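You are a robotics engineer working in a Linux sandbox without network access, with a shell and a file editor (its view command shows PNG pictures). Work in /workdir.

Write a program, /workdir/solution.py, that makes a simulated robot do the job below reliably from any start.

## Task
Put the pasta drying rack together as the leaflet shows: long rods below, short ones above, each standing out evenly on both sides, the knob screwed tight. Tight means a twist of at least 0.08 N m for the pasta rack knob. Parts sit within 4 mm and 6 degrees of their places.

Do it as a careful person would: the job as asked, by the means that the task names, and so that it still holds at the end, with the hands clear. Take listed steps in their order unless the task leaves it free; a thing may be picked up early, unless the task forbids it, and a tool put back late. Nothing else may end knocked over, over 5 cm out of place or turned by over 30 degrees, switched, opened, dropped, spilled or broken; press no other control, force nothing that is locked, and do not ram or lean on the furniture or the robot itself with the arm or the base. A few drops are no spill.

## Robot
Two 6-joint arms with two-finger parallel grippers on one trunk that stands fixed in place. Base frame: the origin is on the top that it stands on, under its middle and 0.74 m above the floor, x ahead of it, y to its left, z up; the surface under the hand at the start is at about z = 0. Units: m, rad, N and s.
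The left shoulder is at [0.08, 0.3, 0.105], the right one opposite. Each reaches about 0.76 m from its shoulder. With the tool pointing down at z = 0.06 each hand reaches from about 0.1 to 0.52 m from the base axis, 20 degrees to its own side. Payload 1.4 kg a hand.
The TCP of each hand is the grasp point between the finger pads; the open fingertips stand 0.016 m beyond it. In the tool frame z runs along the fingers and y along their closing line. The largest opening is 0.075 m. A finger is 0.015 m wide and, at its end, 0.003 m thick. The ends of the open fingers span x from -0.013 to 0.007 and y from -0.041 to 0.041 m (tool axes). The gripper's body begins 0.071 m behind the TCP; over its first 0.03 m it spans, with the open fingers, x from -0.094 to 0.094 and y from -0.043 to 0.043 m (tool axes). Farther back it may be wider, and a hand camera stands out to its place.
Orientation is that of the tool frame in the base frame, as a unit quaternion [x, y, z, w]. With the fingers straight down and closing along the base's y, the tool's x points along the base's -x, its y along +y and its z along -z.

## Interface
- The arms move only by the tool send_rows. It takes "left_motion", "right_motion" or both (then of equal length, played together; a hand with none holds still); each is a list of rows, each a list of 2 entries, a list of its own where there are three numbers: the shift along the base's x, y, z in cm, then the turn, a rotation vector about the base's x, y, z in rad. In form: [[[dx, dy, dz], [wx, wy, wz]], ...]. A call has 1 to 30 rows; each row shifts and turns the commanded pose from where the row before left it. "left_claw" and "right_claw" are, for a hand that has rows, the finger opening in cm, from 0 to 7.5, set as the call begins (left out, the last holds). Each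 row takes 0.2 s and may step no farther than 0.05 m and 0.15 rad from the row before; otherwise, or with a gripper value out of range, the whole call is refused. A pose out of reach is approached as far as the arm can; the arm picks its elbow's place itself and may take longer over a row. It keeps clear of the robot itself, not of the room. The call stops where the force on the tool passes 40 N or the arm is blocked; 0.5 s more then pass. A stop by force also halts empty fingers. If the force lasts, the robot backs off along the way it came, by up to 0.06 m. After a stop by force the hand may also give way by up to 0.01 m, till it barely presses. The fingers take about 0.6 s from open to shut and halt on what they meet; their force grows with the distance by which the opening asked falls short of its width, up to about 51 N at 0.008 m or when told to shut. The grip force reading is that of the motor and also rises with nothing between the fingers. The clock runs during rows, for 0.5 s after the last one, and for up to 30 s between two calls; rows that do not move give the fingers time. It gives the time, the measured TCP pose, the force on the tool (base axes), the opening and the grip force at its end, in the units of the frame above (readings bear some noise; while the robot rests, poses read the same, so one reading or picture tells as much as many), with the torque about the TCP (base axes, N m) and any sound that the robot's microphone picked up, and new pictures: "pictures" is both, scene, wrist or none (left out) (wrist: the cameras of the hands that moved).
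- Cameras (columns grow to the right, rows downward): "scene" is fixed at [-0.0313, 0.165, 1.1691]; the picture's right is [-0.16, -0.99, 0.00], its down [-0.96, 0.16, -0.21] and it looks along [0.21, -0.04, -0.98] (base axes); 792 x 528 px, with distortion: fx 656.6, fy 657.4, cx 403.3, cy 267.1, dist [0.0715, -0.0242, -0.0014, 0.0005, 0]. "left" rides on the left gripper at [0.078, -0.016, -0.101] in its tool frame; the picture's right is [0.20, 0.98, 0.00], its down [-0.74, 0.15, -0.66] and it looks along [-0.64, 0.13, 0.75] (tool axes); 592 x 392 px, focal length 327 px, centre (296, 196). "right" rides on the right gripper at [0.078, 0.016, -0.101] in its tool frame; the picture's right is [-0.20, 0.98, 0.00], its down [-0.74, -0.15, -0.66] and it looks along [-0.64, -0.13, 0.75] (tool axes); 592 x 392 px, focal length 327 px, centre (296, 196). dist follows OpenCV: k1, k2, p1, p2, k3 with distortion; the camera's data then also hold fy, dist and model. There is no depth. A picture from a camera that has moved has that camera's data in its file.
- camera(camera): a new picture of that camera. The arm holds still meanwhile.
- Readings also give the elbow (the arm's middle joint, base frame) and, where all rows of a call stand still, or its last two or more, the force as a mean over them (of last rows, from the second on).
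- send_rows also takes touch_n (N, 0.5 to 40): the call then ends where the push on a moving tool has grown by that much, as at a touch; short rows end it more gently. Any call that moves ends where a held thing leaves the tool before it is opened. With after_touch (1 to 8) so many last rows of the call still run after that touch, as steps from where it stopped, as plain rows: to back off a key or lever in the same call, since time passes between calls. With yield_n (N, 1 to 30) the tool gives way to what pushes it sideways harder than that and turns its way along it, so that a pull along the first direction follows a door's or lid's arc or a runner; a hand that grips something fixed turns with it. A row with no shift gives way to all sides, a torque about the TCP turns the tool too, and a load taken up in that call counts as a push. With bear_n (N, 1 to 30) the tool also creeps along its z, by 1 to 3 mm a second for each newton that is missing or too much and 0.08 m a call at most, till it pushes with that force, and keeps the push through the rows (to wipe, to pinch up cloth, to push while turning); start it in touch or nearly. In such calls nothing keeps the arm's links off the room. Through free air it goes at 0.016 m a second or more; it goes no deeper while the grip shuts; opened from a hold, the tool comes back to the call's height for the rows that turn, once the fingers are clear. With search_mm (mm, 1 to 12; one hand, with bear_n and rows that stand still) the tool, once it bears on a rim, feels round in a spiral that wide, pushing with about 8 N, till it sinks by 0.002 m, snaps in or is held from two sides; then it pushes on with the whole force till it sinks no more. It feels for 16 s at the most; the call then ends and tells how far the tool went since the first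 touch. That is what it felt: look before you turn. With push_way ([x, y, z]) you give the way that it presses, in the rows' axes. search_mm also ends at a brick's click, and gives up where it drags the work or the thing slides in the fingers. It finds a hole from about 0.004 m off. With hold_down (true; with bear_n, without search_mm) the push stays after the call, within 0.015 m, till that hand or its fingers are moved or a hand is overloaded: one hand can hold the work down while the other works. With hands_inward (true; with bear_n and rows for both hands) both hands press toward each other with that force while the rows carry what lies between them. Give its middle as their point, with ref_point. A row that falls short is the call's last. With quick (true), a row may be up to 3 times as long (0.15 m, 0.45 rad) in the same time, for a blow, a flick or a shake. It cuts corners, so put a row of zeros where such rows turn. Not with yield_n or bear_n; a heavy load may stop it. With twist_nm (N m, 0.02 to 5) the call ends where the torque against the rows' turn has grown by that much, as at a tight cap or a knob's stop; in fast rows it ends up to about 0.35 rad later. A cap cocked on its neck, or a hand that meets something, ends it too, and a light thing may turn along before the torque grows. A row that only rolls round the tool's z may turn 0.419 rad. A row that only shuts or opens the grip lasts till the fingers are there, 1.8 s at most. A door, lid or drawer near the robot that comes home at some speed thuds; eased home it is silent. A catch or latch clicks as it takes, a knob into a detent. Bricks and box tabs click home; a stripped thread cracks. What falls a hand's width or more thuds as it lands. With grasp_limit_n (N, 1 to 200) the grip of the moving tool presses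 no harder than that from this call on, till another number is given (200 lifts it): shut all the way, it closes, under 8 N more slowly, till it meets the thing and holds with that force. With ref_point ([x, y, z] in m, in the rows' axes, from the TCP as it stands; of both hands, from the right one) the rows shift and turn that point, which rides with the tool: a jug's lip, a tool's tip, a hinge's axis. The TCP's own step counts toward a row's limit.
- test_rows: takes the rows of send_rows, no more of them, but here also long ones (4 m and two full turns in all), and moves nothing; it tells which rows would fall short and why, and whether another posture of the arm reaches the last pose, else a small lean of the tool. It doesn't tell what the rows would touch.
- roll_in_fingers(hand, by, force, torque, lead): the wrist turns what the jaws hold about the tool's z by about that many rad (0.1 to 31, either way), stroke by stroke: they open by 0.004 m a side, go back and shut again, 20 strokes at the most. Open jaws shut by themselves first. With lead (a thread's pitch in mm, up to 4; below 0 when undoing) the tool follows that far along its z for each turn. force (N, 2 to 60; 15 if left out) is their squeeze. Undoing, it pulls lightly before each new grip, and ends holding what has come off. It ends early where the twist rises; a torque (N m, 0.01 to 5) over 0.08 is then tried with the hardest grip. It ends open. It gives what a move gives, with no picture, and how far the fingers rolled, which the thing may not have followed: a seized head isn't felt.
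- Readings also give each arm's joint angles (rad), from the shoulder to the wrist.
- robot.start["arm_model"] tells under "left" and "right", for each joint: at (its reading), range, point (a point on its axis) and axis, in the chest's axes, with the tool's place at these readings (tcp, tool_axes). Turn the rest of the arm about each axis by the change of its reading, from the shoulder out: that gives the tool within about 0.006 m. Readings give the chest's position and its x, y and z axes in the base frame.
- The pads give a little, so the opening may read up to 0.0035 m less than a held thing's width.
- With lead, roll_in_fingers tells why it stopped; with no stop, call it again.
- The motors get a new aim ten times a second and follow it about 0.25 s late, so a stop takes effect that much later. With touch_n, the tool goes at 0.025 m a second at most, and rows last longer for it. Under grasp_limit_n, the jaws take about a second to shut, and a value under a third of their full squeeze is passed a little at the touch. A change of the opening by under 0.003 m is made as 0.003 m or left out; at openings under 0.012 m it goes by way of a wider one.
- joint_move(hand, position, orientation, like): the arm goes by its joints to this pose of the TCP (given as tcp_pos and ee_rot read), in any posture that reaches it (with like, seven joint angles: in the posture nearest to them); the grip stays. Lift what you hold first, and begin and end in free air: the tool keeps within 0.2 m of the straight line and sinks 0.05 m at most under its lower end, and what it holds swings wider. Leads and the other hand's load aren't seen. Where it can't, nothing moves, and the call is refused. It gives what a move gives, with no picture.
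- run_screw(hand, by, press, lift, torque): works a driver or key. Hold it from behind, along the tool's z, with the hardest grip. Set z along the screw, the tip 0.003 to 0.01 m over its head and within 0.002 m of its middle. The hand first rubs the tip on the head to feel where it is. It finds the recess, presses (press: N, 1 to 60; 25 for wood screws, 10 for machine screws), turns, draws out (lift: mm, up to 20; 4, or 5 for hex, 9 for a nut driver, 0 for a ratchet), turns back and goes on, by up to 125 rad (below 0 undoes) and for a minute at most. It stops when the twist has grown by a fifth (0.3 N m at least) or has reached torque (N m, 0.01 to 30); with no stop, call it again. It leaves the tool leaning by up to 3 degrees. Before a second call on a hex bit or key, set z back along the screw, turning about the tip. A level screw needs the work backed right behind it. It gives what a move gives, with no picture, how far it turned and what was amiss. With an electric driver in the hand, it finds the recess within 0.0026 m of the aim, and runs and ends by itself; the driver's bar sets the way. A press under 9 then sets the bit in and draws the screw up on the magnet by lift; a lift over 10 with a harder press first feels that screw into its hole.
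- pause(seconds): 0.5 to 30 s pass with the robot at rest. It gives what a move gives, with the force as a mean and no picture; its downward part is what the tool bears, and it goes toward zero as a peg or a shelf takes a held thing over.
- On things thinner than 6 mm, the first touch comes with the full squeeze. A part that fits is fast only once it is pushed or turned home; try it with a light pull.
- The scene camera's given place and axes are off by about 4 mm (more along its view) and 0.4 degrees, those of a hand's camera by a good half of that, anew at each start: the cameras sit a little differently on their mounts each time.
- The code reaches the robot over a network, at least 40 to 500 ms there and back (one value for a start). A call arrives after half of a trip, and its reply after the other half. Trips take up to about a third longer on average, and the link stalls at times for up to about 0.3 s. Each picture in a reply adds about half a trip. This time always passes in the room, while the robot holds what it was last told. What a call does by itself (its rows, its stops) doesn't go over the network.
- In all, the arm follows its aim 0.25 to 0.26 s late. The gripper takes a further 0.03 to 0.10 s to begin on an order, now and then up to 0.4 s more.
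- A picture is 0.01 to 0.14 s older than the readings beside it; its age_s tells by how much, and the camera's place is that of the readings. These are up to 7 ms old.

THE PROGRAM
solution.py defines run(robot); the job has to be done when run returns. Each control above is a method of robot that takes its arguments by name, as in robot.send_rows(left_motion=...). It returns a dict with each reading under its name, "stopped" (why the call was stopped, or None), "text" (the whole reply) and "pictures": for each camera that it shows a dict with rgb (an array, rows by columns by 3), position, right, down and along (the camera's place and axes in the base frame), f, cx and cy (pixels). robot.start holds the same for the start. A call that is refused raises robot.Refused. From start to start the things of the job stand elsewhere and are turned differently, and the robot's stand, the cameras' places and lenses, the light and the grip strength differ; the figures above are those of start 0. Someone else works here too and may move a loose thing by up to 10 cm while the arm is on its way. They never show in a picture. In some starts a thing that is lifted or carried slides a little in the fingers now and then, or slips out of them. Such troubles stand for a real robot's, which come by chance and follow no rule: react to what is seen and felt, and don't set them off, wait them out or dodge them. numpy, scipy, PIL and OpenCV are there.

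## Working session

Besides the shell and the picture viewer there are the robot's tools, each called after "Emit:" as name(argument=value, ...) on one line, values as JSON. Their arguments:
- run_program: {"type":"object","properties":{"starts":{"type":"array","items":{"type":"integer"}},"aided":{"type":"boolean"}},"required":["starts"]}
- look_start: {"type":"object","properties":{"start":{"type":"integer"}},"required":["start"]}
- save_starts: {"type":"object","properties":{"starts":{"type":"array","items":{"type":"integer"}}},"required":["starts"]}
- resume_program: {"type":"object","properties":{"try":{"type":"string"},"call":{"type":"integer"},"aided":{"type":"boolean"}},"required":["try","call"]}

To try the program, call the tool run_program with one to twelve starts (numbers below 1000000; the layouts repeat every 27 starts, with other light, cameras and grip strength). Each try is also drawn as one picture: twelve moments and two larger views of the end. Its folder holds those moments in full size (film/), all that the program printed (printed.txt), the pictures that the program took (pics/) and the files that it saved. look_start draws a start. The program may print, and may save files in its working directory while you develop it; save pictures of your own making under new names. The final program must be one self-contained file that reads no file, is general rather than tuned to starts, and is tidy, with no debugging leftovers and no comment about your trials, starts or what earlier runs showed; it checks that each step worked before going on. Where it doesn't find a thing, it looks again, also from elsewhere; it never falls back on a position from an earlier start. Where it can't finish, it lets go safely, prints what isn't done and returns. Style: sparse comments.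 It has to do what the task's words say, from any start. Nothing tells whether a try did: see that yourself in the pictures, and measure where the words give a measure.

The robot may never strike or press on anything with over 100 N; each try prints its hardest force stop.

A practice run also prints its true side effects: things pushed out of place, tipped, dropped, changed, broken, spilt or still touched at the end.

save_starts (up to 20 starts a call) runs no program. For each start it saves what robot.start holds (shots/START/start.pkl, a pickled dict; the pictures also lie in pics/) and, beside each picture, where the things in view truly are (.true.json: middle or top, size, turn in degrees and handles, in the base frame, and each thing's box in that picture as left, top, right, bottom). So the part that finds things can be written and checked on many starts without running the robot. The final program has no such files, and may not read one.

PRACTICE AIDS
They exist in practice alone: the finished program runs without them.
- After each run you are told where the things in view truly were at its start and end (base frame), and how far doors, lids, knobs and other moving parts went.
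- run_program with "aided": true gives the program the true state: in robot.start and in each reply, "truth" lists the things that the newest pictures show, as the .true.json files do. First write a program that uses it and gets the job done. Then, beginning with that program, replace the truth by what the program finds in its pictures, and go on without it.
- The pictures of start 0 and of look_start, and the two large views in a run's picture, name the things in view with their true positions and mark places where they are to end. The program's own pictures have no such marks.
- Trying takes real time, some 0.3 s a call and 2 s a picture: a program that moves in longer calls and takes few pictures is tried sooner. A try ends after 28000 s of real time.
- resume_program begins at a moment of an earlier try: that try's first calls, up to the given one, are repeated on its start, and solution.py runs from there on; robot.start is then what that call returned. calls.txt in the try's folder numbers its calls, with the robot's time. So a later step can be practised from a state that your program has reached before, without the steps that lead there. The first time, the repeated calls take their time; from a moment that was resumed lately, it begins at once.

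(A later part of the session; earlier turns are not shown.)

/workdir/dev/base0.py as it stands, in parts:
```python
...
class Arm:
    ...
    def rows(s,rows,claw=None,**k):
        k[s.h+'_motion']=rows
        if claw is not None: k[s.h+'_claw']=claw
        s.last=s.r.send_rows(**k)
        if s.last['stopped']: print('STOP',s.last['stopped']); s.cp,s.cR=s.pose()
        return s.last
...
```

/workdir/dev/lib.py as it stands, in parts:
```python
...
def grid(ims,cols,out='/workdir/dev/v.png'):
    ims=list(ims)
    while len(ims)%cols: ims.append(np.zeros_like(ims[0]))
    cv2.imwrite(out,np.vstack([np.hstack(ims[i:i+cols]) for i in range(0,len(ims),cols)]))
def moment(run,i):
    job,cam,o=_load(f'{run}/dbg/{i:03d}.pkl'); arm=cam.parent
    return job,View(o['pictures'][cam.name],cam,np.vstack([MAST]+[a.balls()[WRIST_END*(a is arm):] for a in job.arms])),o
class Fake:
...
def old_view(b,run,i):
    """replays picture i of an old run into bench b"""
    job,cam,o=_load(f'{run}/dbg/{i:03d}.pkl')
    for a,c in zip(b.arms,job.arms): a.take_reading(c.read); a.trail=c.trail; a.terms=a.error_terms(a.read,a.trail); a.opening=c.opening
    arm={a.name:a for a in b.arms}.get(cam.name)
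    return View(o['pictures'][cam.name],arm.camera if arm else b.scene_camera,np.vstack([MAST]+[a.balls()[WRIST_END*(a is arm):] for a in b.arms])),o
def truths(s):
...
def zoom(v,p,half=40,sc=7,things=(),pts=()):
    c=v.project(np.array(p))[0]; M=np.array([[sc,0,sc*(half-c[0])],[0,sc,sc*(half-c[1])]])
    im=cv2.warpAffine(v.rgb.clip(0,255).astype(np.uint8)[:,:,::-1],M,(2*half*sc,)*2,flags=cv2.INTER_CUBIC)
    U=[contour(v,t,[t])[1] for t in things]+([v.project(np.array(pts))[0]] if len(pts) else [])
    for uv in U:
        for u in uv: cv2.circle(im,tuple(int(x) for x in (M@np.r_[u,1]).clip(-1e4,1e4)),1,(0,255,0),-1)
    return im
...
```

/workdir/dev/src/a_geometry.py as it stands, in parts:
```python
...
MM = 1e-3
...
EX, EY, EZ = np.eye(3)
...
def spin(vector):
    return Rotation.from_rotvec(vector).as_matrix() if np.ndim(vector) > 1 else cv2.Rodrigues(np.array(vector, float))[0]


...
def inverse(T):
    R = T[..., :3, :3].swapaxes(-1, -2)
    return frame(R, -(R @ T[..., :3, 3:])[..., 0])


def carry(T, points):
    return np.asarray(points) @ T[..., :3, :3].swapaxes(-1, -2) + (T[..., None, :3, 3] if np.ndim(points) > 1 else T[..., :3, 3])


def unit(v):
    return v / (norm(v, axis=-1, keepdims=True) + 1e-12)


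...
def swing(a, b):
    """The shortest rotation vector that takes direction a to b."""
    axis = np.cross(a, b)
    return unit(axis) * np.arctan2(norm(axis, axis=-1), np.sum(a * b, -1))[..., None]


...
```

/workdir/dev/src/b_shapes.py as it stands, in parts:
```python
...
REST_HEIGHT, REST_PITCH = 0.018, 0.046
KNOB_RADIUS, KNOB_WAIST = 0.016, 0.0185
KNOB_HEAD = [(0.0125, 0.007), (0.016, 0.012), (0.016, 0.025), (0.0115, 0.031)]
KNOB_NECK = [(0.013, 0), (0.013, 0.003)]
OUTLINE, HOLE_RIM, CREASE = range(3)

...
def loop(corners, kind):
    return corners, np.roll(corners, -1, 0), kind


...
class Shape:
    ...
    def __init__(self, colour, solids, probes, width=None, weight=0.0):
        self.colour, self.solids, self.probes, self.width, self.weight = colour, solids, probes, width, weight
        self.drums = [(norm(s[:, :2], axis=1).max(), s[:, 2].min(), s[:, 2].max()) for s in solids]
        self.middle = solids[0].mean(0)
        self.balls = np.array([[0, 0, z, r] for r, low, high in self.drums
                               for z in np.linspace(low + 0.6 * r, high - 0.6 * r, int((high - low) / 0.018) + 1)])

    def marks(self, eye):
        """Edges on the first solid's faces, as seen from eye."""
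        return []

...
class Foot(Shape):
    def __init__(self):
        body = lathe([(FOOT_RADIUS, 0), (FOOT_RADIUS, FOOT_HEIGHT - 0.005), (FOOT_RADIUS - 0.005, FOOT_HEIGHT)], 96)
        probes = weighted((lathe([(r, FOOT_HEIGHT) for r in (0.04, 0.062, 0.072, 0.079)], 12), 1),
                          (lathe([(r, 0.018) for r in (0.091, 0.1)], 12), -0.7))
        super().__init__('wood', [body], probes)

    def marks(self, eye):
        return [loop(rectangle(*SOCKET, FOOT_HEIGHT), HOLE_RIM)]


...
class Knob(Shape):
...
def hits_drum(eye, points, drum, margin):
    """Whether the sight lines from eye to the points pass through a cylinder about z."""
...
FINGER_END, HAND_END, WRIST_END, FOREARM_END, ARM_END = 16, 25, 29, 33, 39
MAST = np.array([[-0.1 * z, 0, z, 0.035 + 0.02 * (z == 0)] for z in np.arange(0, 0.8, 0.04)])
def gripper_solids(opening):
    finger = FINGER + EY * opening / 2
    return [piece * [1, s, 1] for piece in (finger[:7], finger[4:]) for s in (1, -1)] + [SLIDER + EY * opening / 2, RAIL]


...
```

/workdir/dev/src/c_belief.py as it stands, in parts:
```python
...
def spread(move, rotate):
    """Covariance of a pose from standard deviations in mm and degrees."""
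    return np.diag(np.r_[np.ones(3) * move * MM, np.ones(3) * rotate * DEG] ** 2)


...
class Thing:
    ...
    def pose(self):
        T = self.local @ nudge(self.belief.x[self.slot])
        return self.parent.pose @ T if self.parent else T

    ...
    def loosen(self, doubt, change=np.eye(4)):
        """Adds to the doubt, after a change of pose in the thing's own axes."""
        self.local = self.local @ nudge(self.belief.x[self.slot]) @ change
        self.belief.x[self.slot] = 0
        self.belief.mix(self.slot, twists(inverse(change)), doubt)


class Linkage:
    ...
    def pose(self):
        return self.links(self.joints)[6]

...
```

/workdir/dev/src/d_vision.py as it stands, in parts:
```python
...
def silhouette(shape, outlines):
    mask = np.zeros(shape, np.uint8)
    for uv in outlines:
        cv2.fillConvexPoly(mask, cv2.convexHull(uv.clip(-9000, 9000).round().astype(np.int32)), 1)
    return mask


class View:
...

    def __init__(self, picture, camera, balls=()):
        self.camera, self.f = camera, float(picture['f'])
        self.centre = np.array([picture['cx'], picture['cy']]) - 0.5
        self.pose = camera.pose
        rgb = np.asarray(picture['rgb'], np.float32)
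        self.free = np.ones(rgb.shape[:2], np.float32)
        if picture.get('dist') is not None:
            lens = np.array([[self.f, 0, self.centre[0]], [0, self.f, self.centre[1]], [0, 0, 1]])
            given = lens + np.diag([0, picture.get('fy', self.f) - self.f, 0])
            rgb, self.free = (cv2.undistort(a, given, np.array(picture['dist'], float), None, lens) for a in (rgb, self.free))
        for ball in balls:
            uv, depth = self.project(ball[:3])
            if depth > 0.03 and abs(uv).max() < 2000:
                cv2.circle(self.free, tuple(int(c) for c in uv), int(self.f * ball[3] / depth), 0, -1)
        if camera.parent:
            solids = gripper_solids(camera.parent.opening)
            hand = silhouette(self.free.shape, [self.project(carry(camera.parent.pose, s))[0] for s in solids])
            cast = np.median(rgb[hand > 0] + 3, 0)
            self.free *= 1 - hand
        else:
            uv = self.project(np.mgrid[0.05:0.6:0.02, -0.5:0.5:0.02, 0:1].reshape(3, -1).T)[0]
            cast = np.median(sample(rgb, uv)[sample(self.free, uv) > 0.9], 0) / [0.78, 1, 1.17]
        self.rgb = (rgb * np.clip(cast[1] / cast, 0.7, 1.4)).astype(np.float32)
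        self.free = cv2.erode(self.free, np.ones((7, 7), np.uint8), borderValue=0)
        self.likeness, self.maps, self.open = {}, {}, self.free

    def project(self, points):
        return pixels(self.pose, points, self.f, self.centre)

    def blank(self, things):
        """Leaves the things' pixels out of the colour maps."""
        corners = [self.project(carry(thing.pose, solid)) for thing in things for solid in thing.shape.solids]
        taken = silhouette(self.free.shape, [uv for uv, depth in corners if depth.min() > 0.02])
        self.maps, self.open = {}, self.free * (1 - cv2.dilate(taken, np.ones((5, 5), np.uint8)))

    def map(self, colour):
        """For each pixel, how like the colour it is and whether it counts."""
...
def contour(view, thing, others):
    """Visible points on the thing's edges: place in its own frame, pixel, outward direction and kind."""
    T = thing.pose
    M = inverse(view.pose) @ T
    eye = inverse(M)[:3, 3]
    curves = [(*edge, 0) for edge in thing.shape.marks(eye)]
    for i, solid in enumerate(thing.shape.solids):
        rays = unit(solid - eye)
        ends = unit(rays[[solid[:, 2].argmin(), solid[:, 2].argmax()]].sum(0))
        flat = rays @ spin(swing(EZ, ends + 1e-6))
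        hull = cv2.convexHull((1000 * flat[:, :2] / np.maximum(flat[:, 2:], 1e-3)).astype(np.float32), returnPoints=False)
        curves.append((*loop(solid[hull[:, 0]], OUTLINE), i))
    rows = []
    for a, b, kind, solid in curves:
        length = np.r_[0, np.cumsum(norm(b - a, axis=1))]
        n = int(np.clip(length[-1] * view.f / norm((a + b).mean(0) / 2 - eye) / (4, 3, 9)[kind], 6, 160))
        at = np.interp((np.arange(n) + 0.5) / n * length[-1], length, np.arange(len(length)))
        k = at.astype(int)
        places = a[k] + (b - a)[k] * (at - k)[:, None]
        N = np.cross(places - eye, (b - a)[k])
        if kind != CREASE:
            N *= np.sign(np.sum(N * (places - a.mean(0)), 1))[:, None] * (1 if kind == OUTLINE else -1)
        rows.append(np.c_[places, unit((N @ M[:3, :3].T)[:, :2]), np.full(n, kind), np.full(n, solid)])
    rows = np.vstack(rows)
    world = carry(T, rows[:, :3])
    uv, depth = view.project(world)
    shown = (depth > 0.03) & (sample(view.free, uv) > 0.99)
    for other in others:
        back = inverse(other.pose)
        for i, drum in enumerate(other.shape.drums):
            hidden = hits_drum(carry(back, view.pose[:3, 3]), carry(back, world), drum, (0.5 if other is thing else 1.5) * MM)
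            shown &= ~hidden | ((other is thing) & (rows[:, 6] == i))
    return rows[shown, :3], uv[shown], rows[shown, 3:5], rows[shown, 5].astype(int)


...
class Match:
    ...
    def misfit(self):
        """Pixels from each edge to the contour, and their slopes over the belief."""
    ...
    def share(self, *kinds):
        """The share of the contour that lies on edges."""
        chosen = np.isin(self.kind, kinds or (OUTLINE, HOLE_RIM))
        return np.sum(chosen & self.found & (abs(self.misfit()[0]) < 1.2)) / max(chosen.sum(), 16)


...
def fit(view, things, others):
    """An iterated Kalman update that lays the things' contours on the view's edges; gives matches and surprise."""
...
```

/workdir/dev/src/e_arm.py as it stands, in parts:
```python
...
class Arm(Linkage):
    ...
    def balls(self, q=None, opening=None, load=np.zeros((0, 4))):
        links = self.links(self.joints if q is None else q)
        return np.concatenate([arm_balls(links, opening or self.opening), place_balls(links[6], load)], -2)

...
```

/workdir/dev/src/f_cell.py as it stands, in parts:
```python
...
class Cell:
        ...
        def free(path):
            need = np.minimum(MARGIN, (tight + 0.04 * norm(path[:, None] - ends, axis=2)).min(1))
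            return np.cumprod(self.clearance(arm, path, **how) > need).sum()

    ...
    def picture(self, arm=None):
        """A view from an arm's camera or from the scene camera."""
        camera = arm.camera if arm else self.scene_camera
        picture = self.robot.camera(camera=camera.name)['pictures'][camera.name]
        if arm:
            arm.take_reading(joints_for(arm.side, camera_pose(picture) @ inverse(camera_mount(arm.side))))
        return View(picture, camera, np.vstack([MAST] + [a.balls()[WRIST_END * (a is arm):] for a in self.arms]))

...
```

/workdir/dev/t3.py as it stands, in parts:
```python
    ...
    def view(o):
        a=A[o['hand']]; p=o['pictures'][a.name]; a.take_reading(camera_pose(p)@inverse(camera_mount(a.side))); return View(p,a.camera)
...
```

View /workdir/dev/v.png

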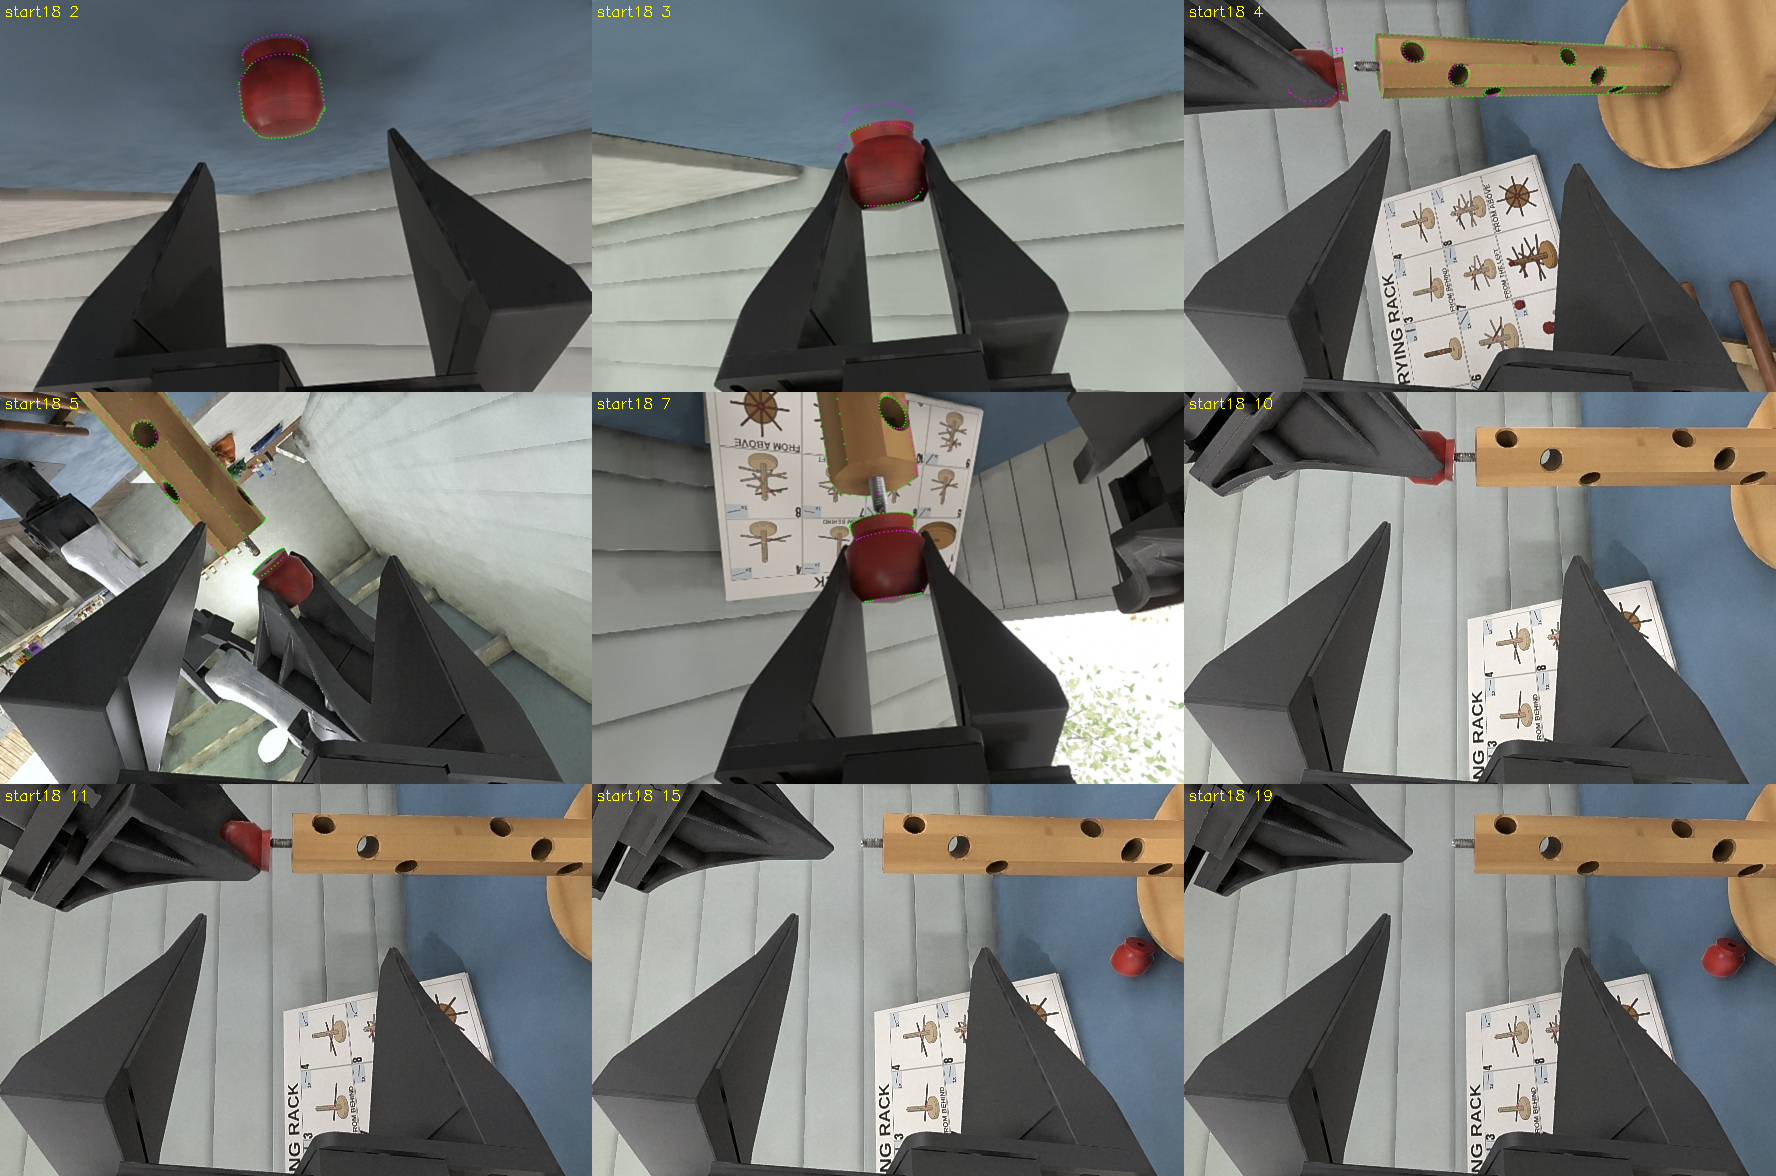

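```bash
cd /workdir && cat > dev/t17.py <<'E'
exec(open('dev/lib.py').read())
ims=[]
for i,h in ((5,42),(6,42),(7,63),(2,63),(11,42),(15,28)):
    b,v,o=moment(f'runs/019_start18',i); t=[t for t in o['truth'] if 'knob' in t['name']][0]
    ims.append(zoom(v,t['centre'],h,252//h))
grid(ims,3)
E
python dev/t17.py
```

```text
(no output)
```

View /workdir/dev/v.png

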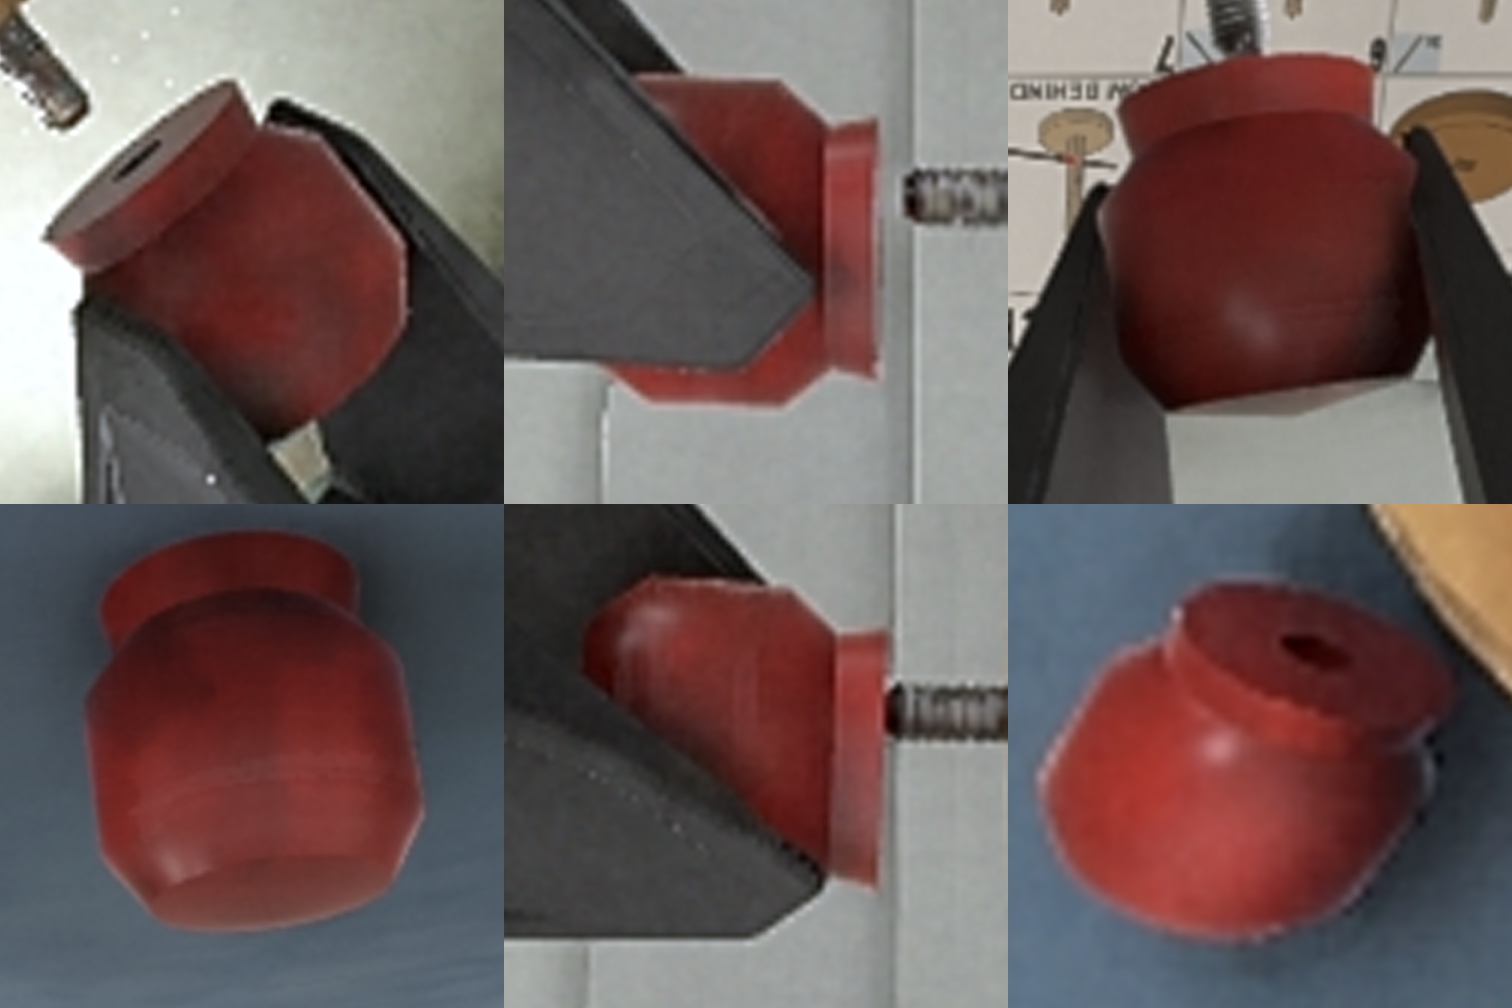

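```bash
cd /workdir && python - <<'E'
p='dev/src/b_shapes.py'; s=open(p).read()
a=s.index("KNOB_HEAD ="); b=s.index("OUTLINE, HOLE_RIM")
s=s[:a]+"KNOB_HEAD = [(0.012, 0.005), (0.016, 0.01), (0.016, 0.024), (0.0115, 0.031)]\nKNOB_NECK = [(0.013, 0), (0.012, 0.005)]\n"+s[b:]
s=s.replace("KNOB_WAIST = 0.016, 0.0185","KNOB_WAIST = 0.016, 0.017")
open(p,'w').write(s)

p='dev/src/d_vision.py'; s=open(p).read()
s=s.replace("def __init__(self, picture, camera, balls=()):","def __init__(self, picture, camera, arms):")
a=s.index("        for ball in balls:"); b=s.index("        else:\n            uv = self.project(np.mgrid")
s=s[:a]+'''        for ball in np.vstack([MAST] + [arm.balls()[WRIST_END if arm is camera.parent else FINGER_END:] for arm in arms]):
            uv, depth = self.project(ball[:3])
            if depth > 0.03 and abs(uv).max() < 2000:
                cv2.circle(self.free, tuple(int(c) for c in uv), int(self.f * ball[3] / depth), 0, -1)
        hands = {arm: self.cover(carry(arm.pose, solid) for solid in gripper_solids(arm.opening)) for arm in arms}
        self.free *= 1 - np.max(list(hands.values()), 0)
        if camera.parent:
            cast = np.median(rgb[hands[camera.parent] > 0] + 3, 0)
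'''+s[b:]
a=s.index("    def blank(self"); b=s.index("        self.maps, self.open = {}, self.free *")
s=s[:a]+'''    def cover(self, solids):
        return silhouette(self.free.shape, [uv for uv, depth in map(self.project, solids) if depth.min() > 0.01])

    def blank(self, things):
        """Leaves the things' pixels out of the colour maps."""
        taken = self.cover(carry(thing.pose, solid) for thing in things for solid in thing.shape.solids)
'''+s[b:]
a=s.index("    curves = [(*edge, 0)"); b=s.index("    rows = []\n")
s=s[:a]+'''    curves, outlines = [(*edge, -1) for edge in thing.shape.marks(eye)], []
    body = thing.shape.solids[0]
    facing = spin(swing(EZ, unit(unit(body[[body[:, 2].argmin(), body[:, 2].argmax()]] - eye).sum(0)) + 1e-6))

    def flatten(points):
        rays = (points - eye) @ facing
        return (1000 * rays[:, :2] / np.maximum(rays[:, 2:], 1e-3)).astype(np.float32)

    for i, solid in enumerate(thing.shape.solids):
        corners = solid[cv2.convexHull(flatten(solid), returnPoints=False)[:, 0]]
        curves.append((*loop(corners, OUTLINE), i))
        outlines.append(flatten(corners))
'''+s[b:]
a=s.index("    for other in others:\n        back"); b=s.index("    return rows[shown, :3]")
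s=s[:a]+'''    for i, outline in enumerate(outlines):
        foreign = np.flatnonzero(shown & (rows[:, 5] == OUTLINE) & (rows[:, 6] != i))
        shown[foreign] = [cv2.pointPolygonTest(outline, p.tolist(), True) < -3 for p in flatten(rows[foreign, :3])]
    for other in others:
        back = inverse(other.pose)
        for drum in other.shape.drums * (other is not thing):
            shown &= ~hits_drum(carry(back, view.pose[:3, 3]), carry(back, world), drum, 1.5 * MM)
'''+s[b:]
open(p,'w').write(s)
p='dev/src/f_cell.py'; s=open(p).read()
s=s.replace("np.vstack([MAST] + [a.balls()[WRIST_END * (a is arm):] for a in self.arms]))","self.arms)")
open(p,'w').write(s)
p='dev/lib.py'; s=open(p).read()
s=s.replace("np.vstack([MAST]+[a.balls()[WRIST_END*(a is arm):] for a in job.arms]))","job.arms)").replace("np.vstack([MAST]+[a.balls()[WRIST_END*(a is arm):] for a in b.arms]))","b.arms)")
open(p,'w').write(s)
E
cat > dev/t19.py <<'E'
exec(open('dev/lib.py').read())
S=[]
for run,i in (('019',2),('019',3),('019',4),('019',5),('019',6),('019',7),('019',11),('017',2),('012',4)):
    b,v,o=moment(f'runs/{run}_start18',i); b.knob.shape=Knob(); b.knob.loosen(spread(2,2)); fit(v,[b.knob],[]); S.append((b,v))
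def score(p,show=False):
    global KNOB_HEAD,KNOB_NECK
    p=np.array(p)*MM; KNOB_HEAD=[(p[1],p[2]),(0.016,p[3]),(0.016,p[4]),(p[5],p[6])]; KNOB_NECK=[(p[0],0),(p[1],p[2])]; t=[];ims=[]
    for b,v in S:
        x,P=b.belief.x.copy(),b.belief.P.copy(); b.knob.shape=Knob(); b.belief.P[b.knob.slot,b.knob.slot]+=spread(0.8,1.5)
        m=fit(v,[b.knob],[])[0][0]; r=m.misfit()[0]; t.append(np.mean(np.where(m.found,np.minimum((r-np.median(r))**2,1.5),1.5)))
        if show: ims.append(zoom(v,carry(b.knob.pose,[0,0,.015]),64,3,[b.knob])); print(len(r),m.share(),np.median(r),t[-1])
        b.belief.x,b.belief.P=x,P
    if show: grid(ims,5)
    return np.mean(t)
p=np.array([13,12,5,10,24,11.5,31.]); best=score(p); print(best)
for step in (0.6,0.3):
    for k in range(7):
        for d in (step,-step):
            while True:
                q=p+d*np.eye(7)[k]; s=score(q)
                if s>=best: break
                p,best=q,s
    print(p,best)
score(p,True)
E
python dev/t19.py
```

```text
0.5832208414395299
[13.6 12.   5.  10.  24.  11.5 31. ] 0.5830089828776424
[13.6 12.   5.  10.  24.3 11.8 30.7] 0.5665924100272962
91 0.978021978021978 0.2685635456344495 0.14626051048495728
70 0.21428571428571427 1.549139721727556 1.4183035919469102
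27 0.7407407407407407 0.027821784862477255 0.4364635332442517
17 1.0 0.08013094842993487 0.009101770271979073
27 0.9259259259259259 0.07980739162905114 0.17586609870848913
52 0.9423076923076923 0.20758378350022783 0.2848544161225669
29 0.3793103448275862 0.9669640942282683 1.1738411727332643
91 0.3956043956043956 1.6070839060880466 1.4271742634214515
31 1.0 0.39563534477642787 0.027466333311796785
```

View /workdir/dev/v.png

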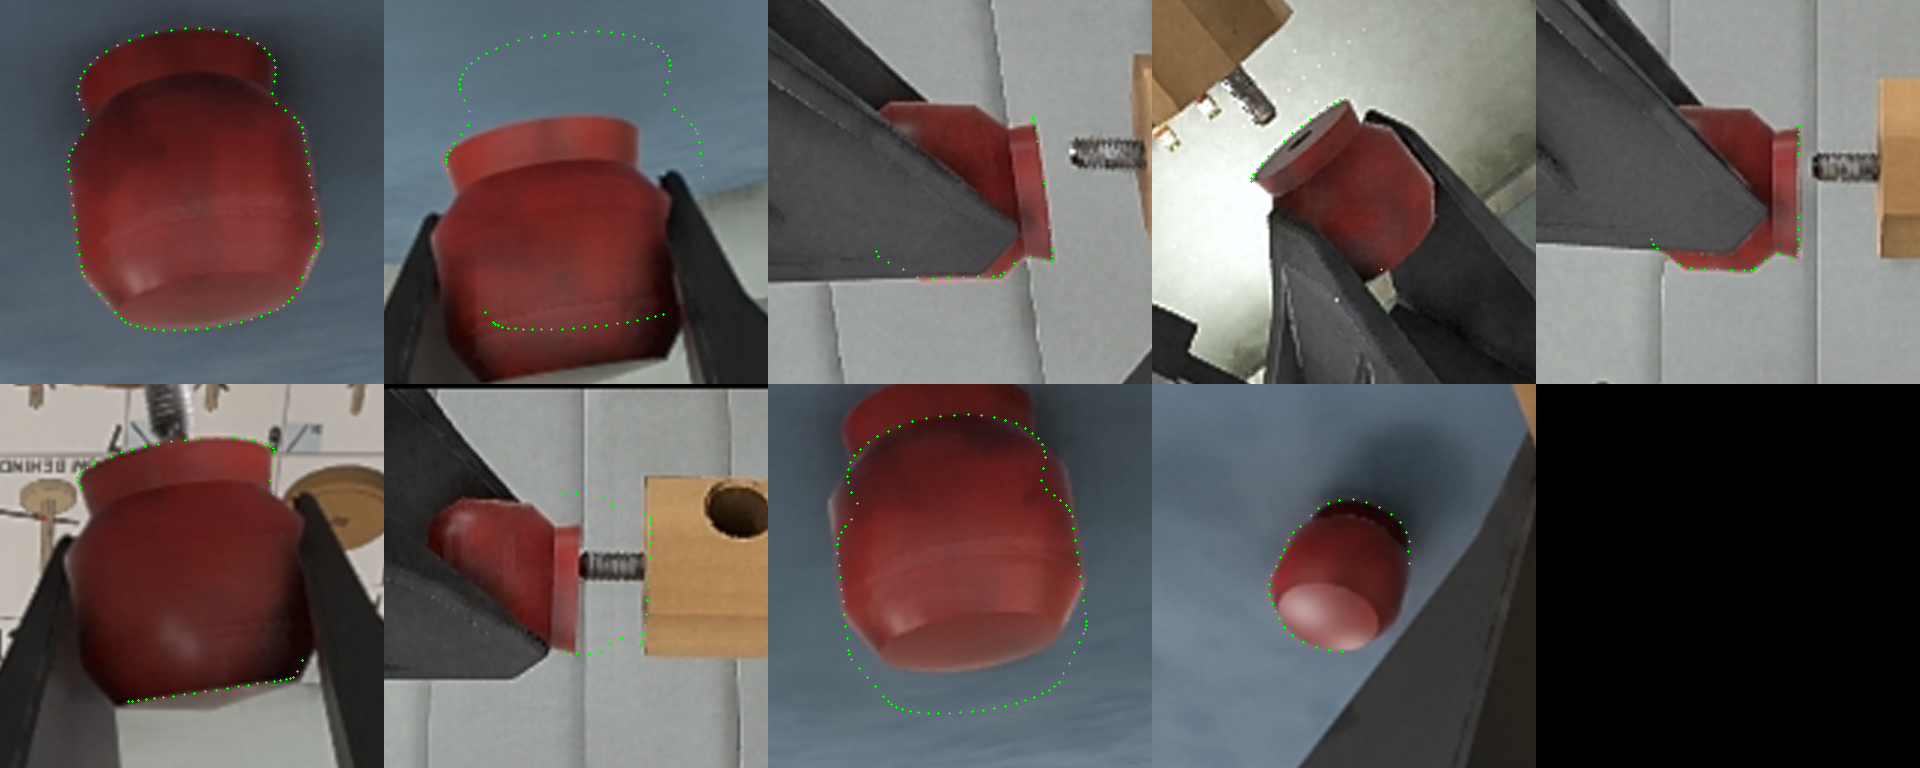

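```bash
cd /workdir; ls; ls dev dev/src; wc -l dev/src/*; cat dev/src/a_geometry.py
```

```text
dev
pics
runs
shots
solution.py
start0
dev:
base0.py
errfit.py
errfit2.py
footfeat.py
harness.py
lib.py
m0.png
m1.png
m2.png
m3.png
m4.png
meas.pkl
mk.sh
mont.py
ov.py
show.py
src
src_v0
survey.py
t1.py
t10.py
t11.py
t12.py
t13.py
t14.py
t15.py
t16.py
t17.py
t18.py
t19.py
t2.py
t3.py
t4.py
t5.py
t6.py
t7.py
t8.py
t9.py
v.png
viewlog.py
x1.py
x2.py
x3.py
x4.py
x5.py
x6.py

dev/src:
a_geometry.py
b_shapes.py
c_belief.py
d_vision.py
e_arm.py
f_cell.py
g_survey.py
h_hands.py
i_job.py
  176 dev/src/a_geometry.py
  217 dev/src/b_shapes.py
  145 dev/src/c_belief.py
  255 dev/src/d_vision.py
   87 dev/src/e_arm.py
  194 dev/src/f_cell.py
  100 dev/src/g_survey.py
   29 dev/src/h_hands.py
    2 dev/src/i_job.py
 1205 total
"""Assembles the pasta drying rack: post into the foot, seven rods from the bottom up, knob on top.

The arms' readings are some degrees off, so the program keeps one Gaussian belief over the arms' errors and the
parts' poses and refines it by fitting the parts' outlines to the edges in every picture.
"""
import itertools

import cv2
import numpy as np
from scipy.linalg import block_diag
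from scipy.spatial.transform import Rotation

MM = 1e-3
DEG = np.pi / 180
EX, EY, EZ = np.eye(3)
X, Y, Z = range(3)
norm = np.linalg.norm


class Setback(Exception):
    """A step did not work out; it may be tried again."""


# ---------------------------------------------------------------- geometry (poses are 4 x 4, or stacks of them)

def spin(vector):
    return Rotation.from_rotvec(vector).as_matrix() if np.ndim(vector) > 1 else cv2.Rodrigues(np.array(vector, float))[0]


def spin_of(T):
    return Rotation.from_matrix(T[..., :3, :3]).as_rotvec()


def frame(R, p=np.zeros(3)):
    T = np.zeros(np.broadcast_shapes(R.shape[:-2], np.shape(p)[:-1]) + (4, 4))
    T[..., :3, :3], T[..., :3, 3], T[..., 3, 3] = R, p, 1
    return T


def shift(p):
    return frame(np.eye(3), p)


def slide(axis, distance):
    return shift(np.multiply.outer(distance, np.eye(3)[axis]))


def turn(axis, angle):
    T = shift(np.zeros(np.shape(angle) + (3,)))
    i, j = (axis + 1) % 3, (axis + 2) % 3
    T[..., i, i] = T[..., j, j] = np.cos(angle)
    T[..., j, i], T[..., i, j] = np.sin(angle), -np.sin(angle)
    return T


def about(point, T):
    return shift(point) @ T @ shift(-point)


def inverse(T):
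    R = T[..., :3, :3].swapaxes(-1, -2)
    return frame(R, -(R @ T[..., :3, 3:])[..., 0])


def carry(T, points):
    return np.asarray(points) @ T[..., :3, :3].swapaxes(-1, -2) + (T[..., None, :3, 3] if np.ndim(points) > 1 else T[..., :3, 3])


def unit(v):
    return v / (norm(v, axis=-1, keepdims=True) + 1e-12)


def wrap(angle, period=2 * np.pi):
    return (angle + period / 2) % period - period / 2


def ramp(x, zero, one):
    return np.clip((x - zero) / (one - zero), 0, 1)


def bearing(v):
    return np.arctan2(v[..., 1], v[..., 0])


def swing(a, b):
    """The shortest rotation vector that takes direction a to b."""
    axis = np.cross(a, b)
    return unit(axis) * np.arctan2(norm(axis, axis=-1), np.sum(a * b, -1))[..., None]


def gap(A, B):
    trace = np.sum(A[..., :3, :3] * B[..., :3, :3], (-1, -2))
    return norm((B - A)[..., :3, 3], axis=-1), np.arccos(np.clip((trace - 1) / 2, -1, 1))


def line(A, B):
    far, wide = gap(A, B)
    t = np.linspace(0, 1, int(far / 0.005 + wide / 0.03) + 2)[:, None]
    return frame(spin(spin_of(B @ inverse(A)) * t) @ A[:3, :3], A[:3, 3] + (B - A)[:3, 3] * t)


# ---------------------------------------------------------------- kinematics

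SIDES = {'left': 1, 'right': -1}
UPPER_ARM, FOREARM, FOREARM_BEND, WRIST_LINK = 0.264, np.hypot(0.06, 0.245), np.arctan2(0.06, 0.245), 0.074
JOINT_AXES = [Z, Y, Y, Y, X, Z]
LINKS = shift([(0.02, 0, 0), (0, 0, UPPER_ARM), (-0.06, 0, 0.245), (0, 0, WRIST_LINK), (0, 0, 0), (0.044, 0, 0.1663)])
JOINT_LOW = np.array([-2.5, -1.5359, 0.035, -1.5359, -1.5359, -2.059])
JOINT_HIGH = np.array([2.5, 2.059, 3.054, 1.5359, 1.5359, 2.059])
LINK_WEIGHT = np.array([0, 14, 10, 4.5, 4, 6])


def shoulder(side):
    return np.array([0.06, 0.3 * side, 0.105])


def chain(side, q):
    """The poses of the six links and of the tool."""
    poses, T = [], shift(shoulder(side))
    for i, axis in enumerate(JOINT_AXES):
        poses.append(T @ turn(axis, q[..., i]))
        T = poses[-1] @ LINKS[i]
    return np.array(poses + [T])


def joints_for(side, T):
    w = carry(T, -LINKS[5, :3, 3]) - shoulder(side)
    M = turn(Z, -bearing(w)) @ T
    pitch = np.arctan2(M[..., 0, 2], M[..., 2, 2]) % (2 * np.pi)
    out, up = norm(w[..., :2], axis=-1) - 0.02 - WRIST_LINK * np.sin(pitch), w[..., 2] - WRIST_LINK * np.cos(pitch)
    bend = np.arccos(np.clip((out ** 2 + up ** 2 - UPPER_ARM ** 2 - FOREARM ** 2) / (2 * UPPER_ARM * FOREARM), -1, 1))
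    lift = np.arctan2(out, up) - np.arctan2(FOREARM * np.sin(bend), UPPER_ARM + FOREARM * np.cos(bend))
    elbow = bend + FOREARM_BEND
    return np.stack([bearing(w), lift, elbow, pitch - lift - elbow, -np.arcsin(np.clip(M[..., 1, 2], -1, 1)),
                     np.arctan2(M[..., 1, 0], M[..., 1, 1])], -1)


def joint_room(q):
    """How far the posture is from the joints' ends and from a stretched arm or a folded wrist."""
    low = np.maximum(JOINT_LOW, [-1.7, -1.3, FOREARM_BEND + 0.2, -2, -1.42, -3])
    high = np.minimum(JOINT_HIGH, [1.7, 2, 2.85, 2, 1.42, 3])
    return np.minimum(q - low, high - q).min(-1)


def screws(side, q):
    """The tool's world twist for each joint, as columns."""
    links = chain(side, q)[:6]
    axes = links[range(6), :3, JOINT_AXES]
    return np.vstack([np.cross(links[:, :3, 3], axes).T, axes.T])


def weight_torques(side, q):
    links = chain(side, q)
    points, axes = links[:6, :3, 3], links[range(6), :3, JOINT_AXES]
    centres = (points + np.vstack([points[1:], carry(links[5], [0.02, 0, 0.16])])) / 2
    moment = np.cumsum((LINK_WEIGHT[:, None] * centres)[::-1], 0)[::-1]
    lever = moment - np.cumsum(LINK_WEIGHT[::-1])[::-1, None] * points
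    return axes[:, 1] * lever[:, 0] - axes[:, 0] * lever[:, 1]


def read_joints(name, reply):
    """The joint angles in a reply, sharpened by its reading of the tool's pose."""
    side = SIDES[name]
    q = (reply[name + '_joint angles'] - np.pi / 2 * np.eye(7)[5])[[0, 1, 3, 4, 5, 6]] * [-side, 1, 1, 1, -side, -side]
    T = chain(side, q)[6]
    off = inverse(T) @ frame(Rotation.from_quat(reply[name + '_ee_rot']).as_matrix(), reply[name + '_tcp_pos'])
    trust = np.array([8, 8, 8, 0.8, 0.8, 0.8])
    J = trust[:, None] * np.linalg.solve(twists(T), screws(side, q))
    return q + np.linalg.solve(J.T @ J + np.eye(6), J.T @ (trust * np.r_[off[:3, 3], spin_of(off)]))


def camera_mount(side):
    along, right = unit(np.array([-0.6431, 0.1332 * side, 0.7542])), unit(np.array([0.1332 * side, 0.6431, 0]))
    return frame(np.array([right, np.cross(along, right), along]).T, (0.078, -0.0161 * side, -0.1008))
```

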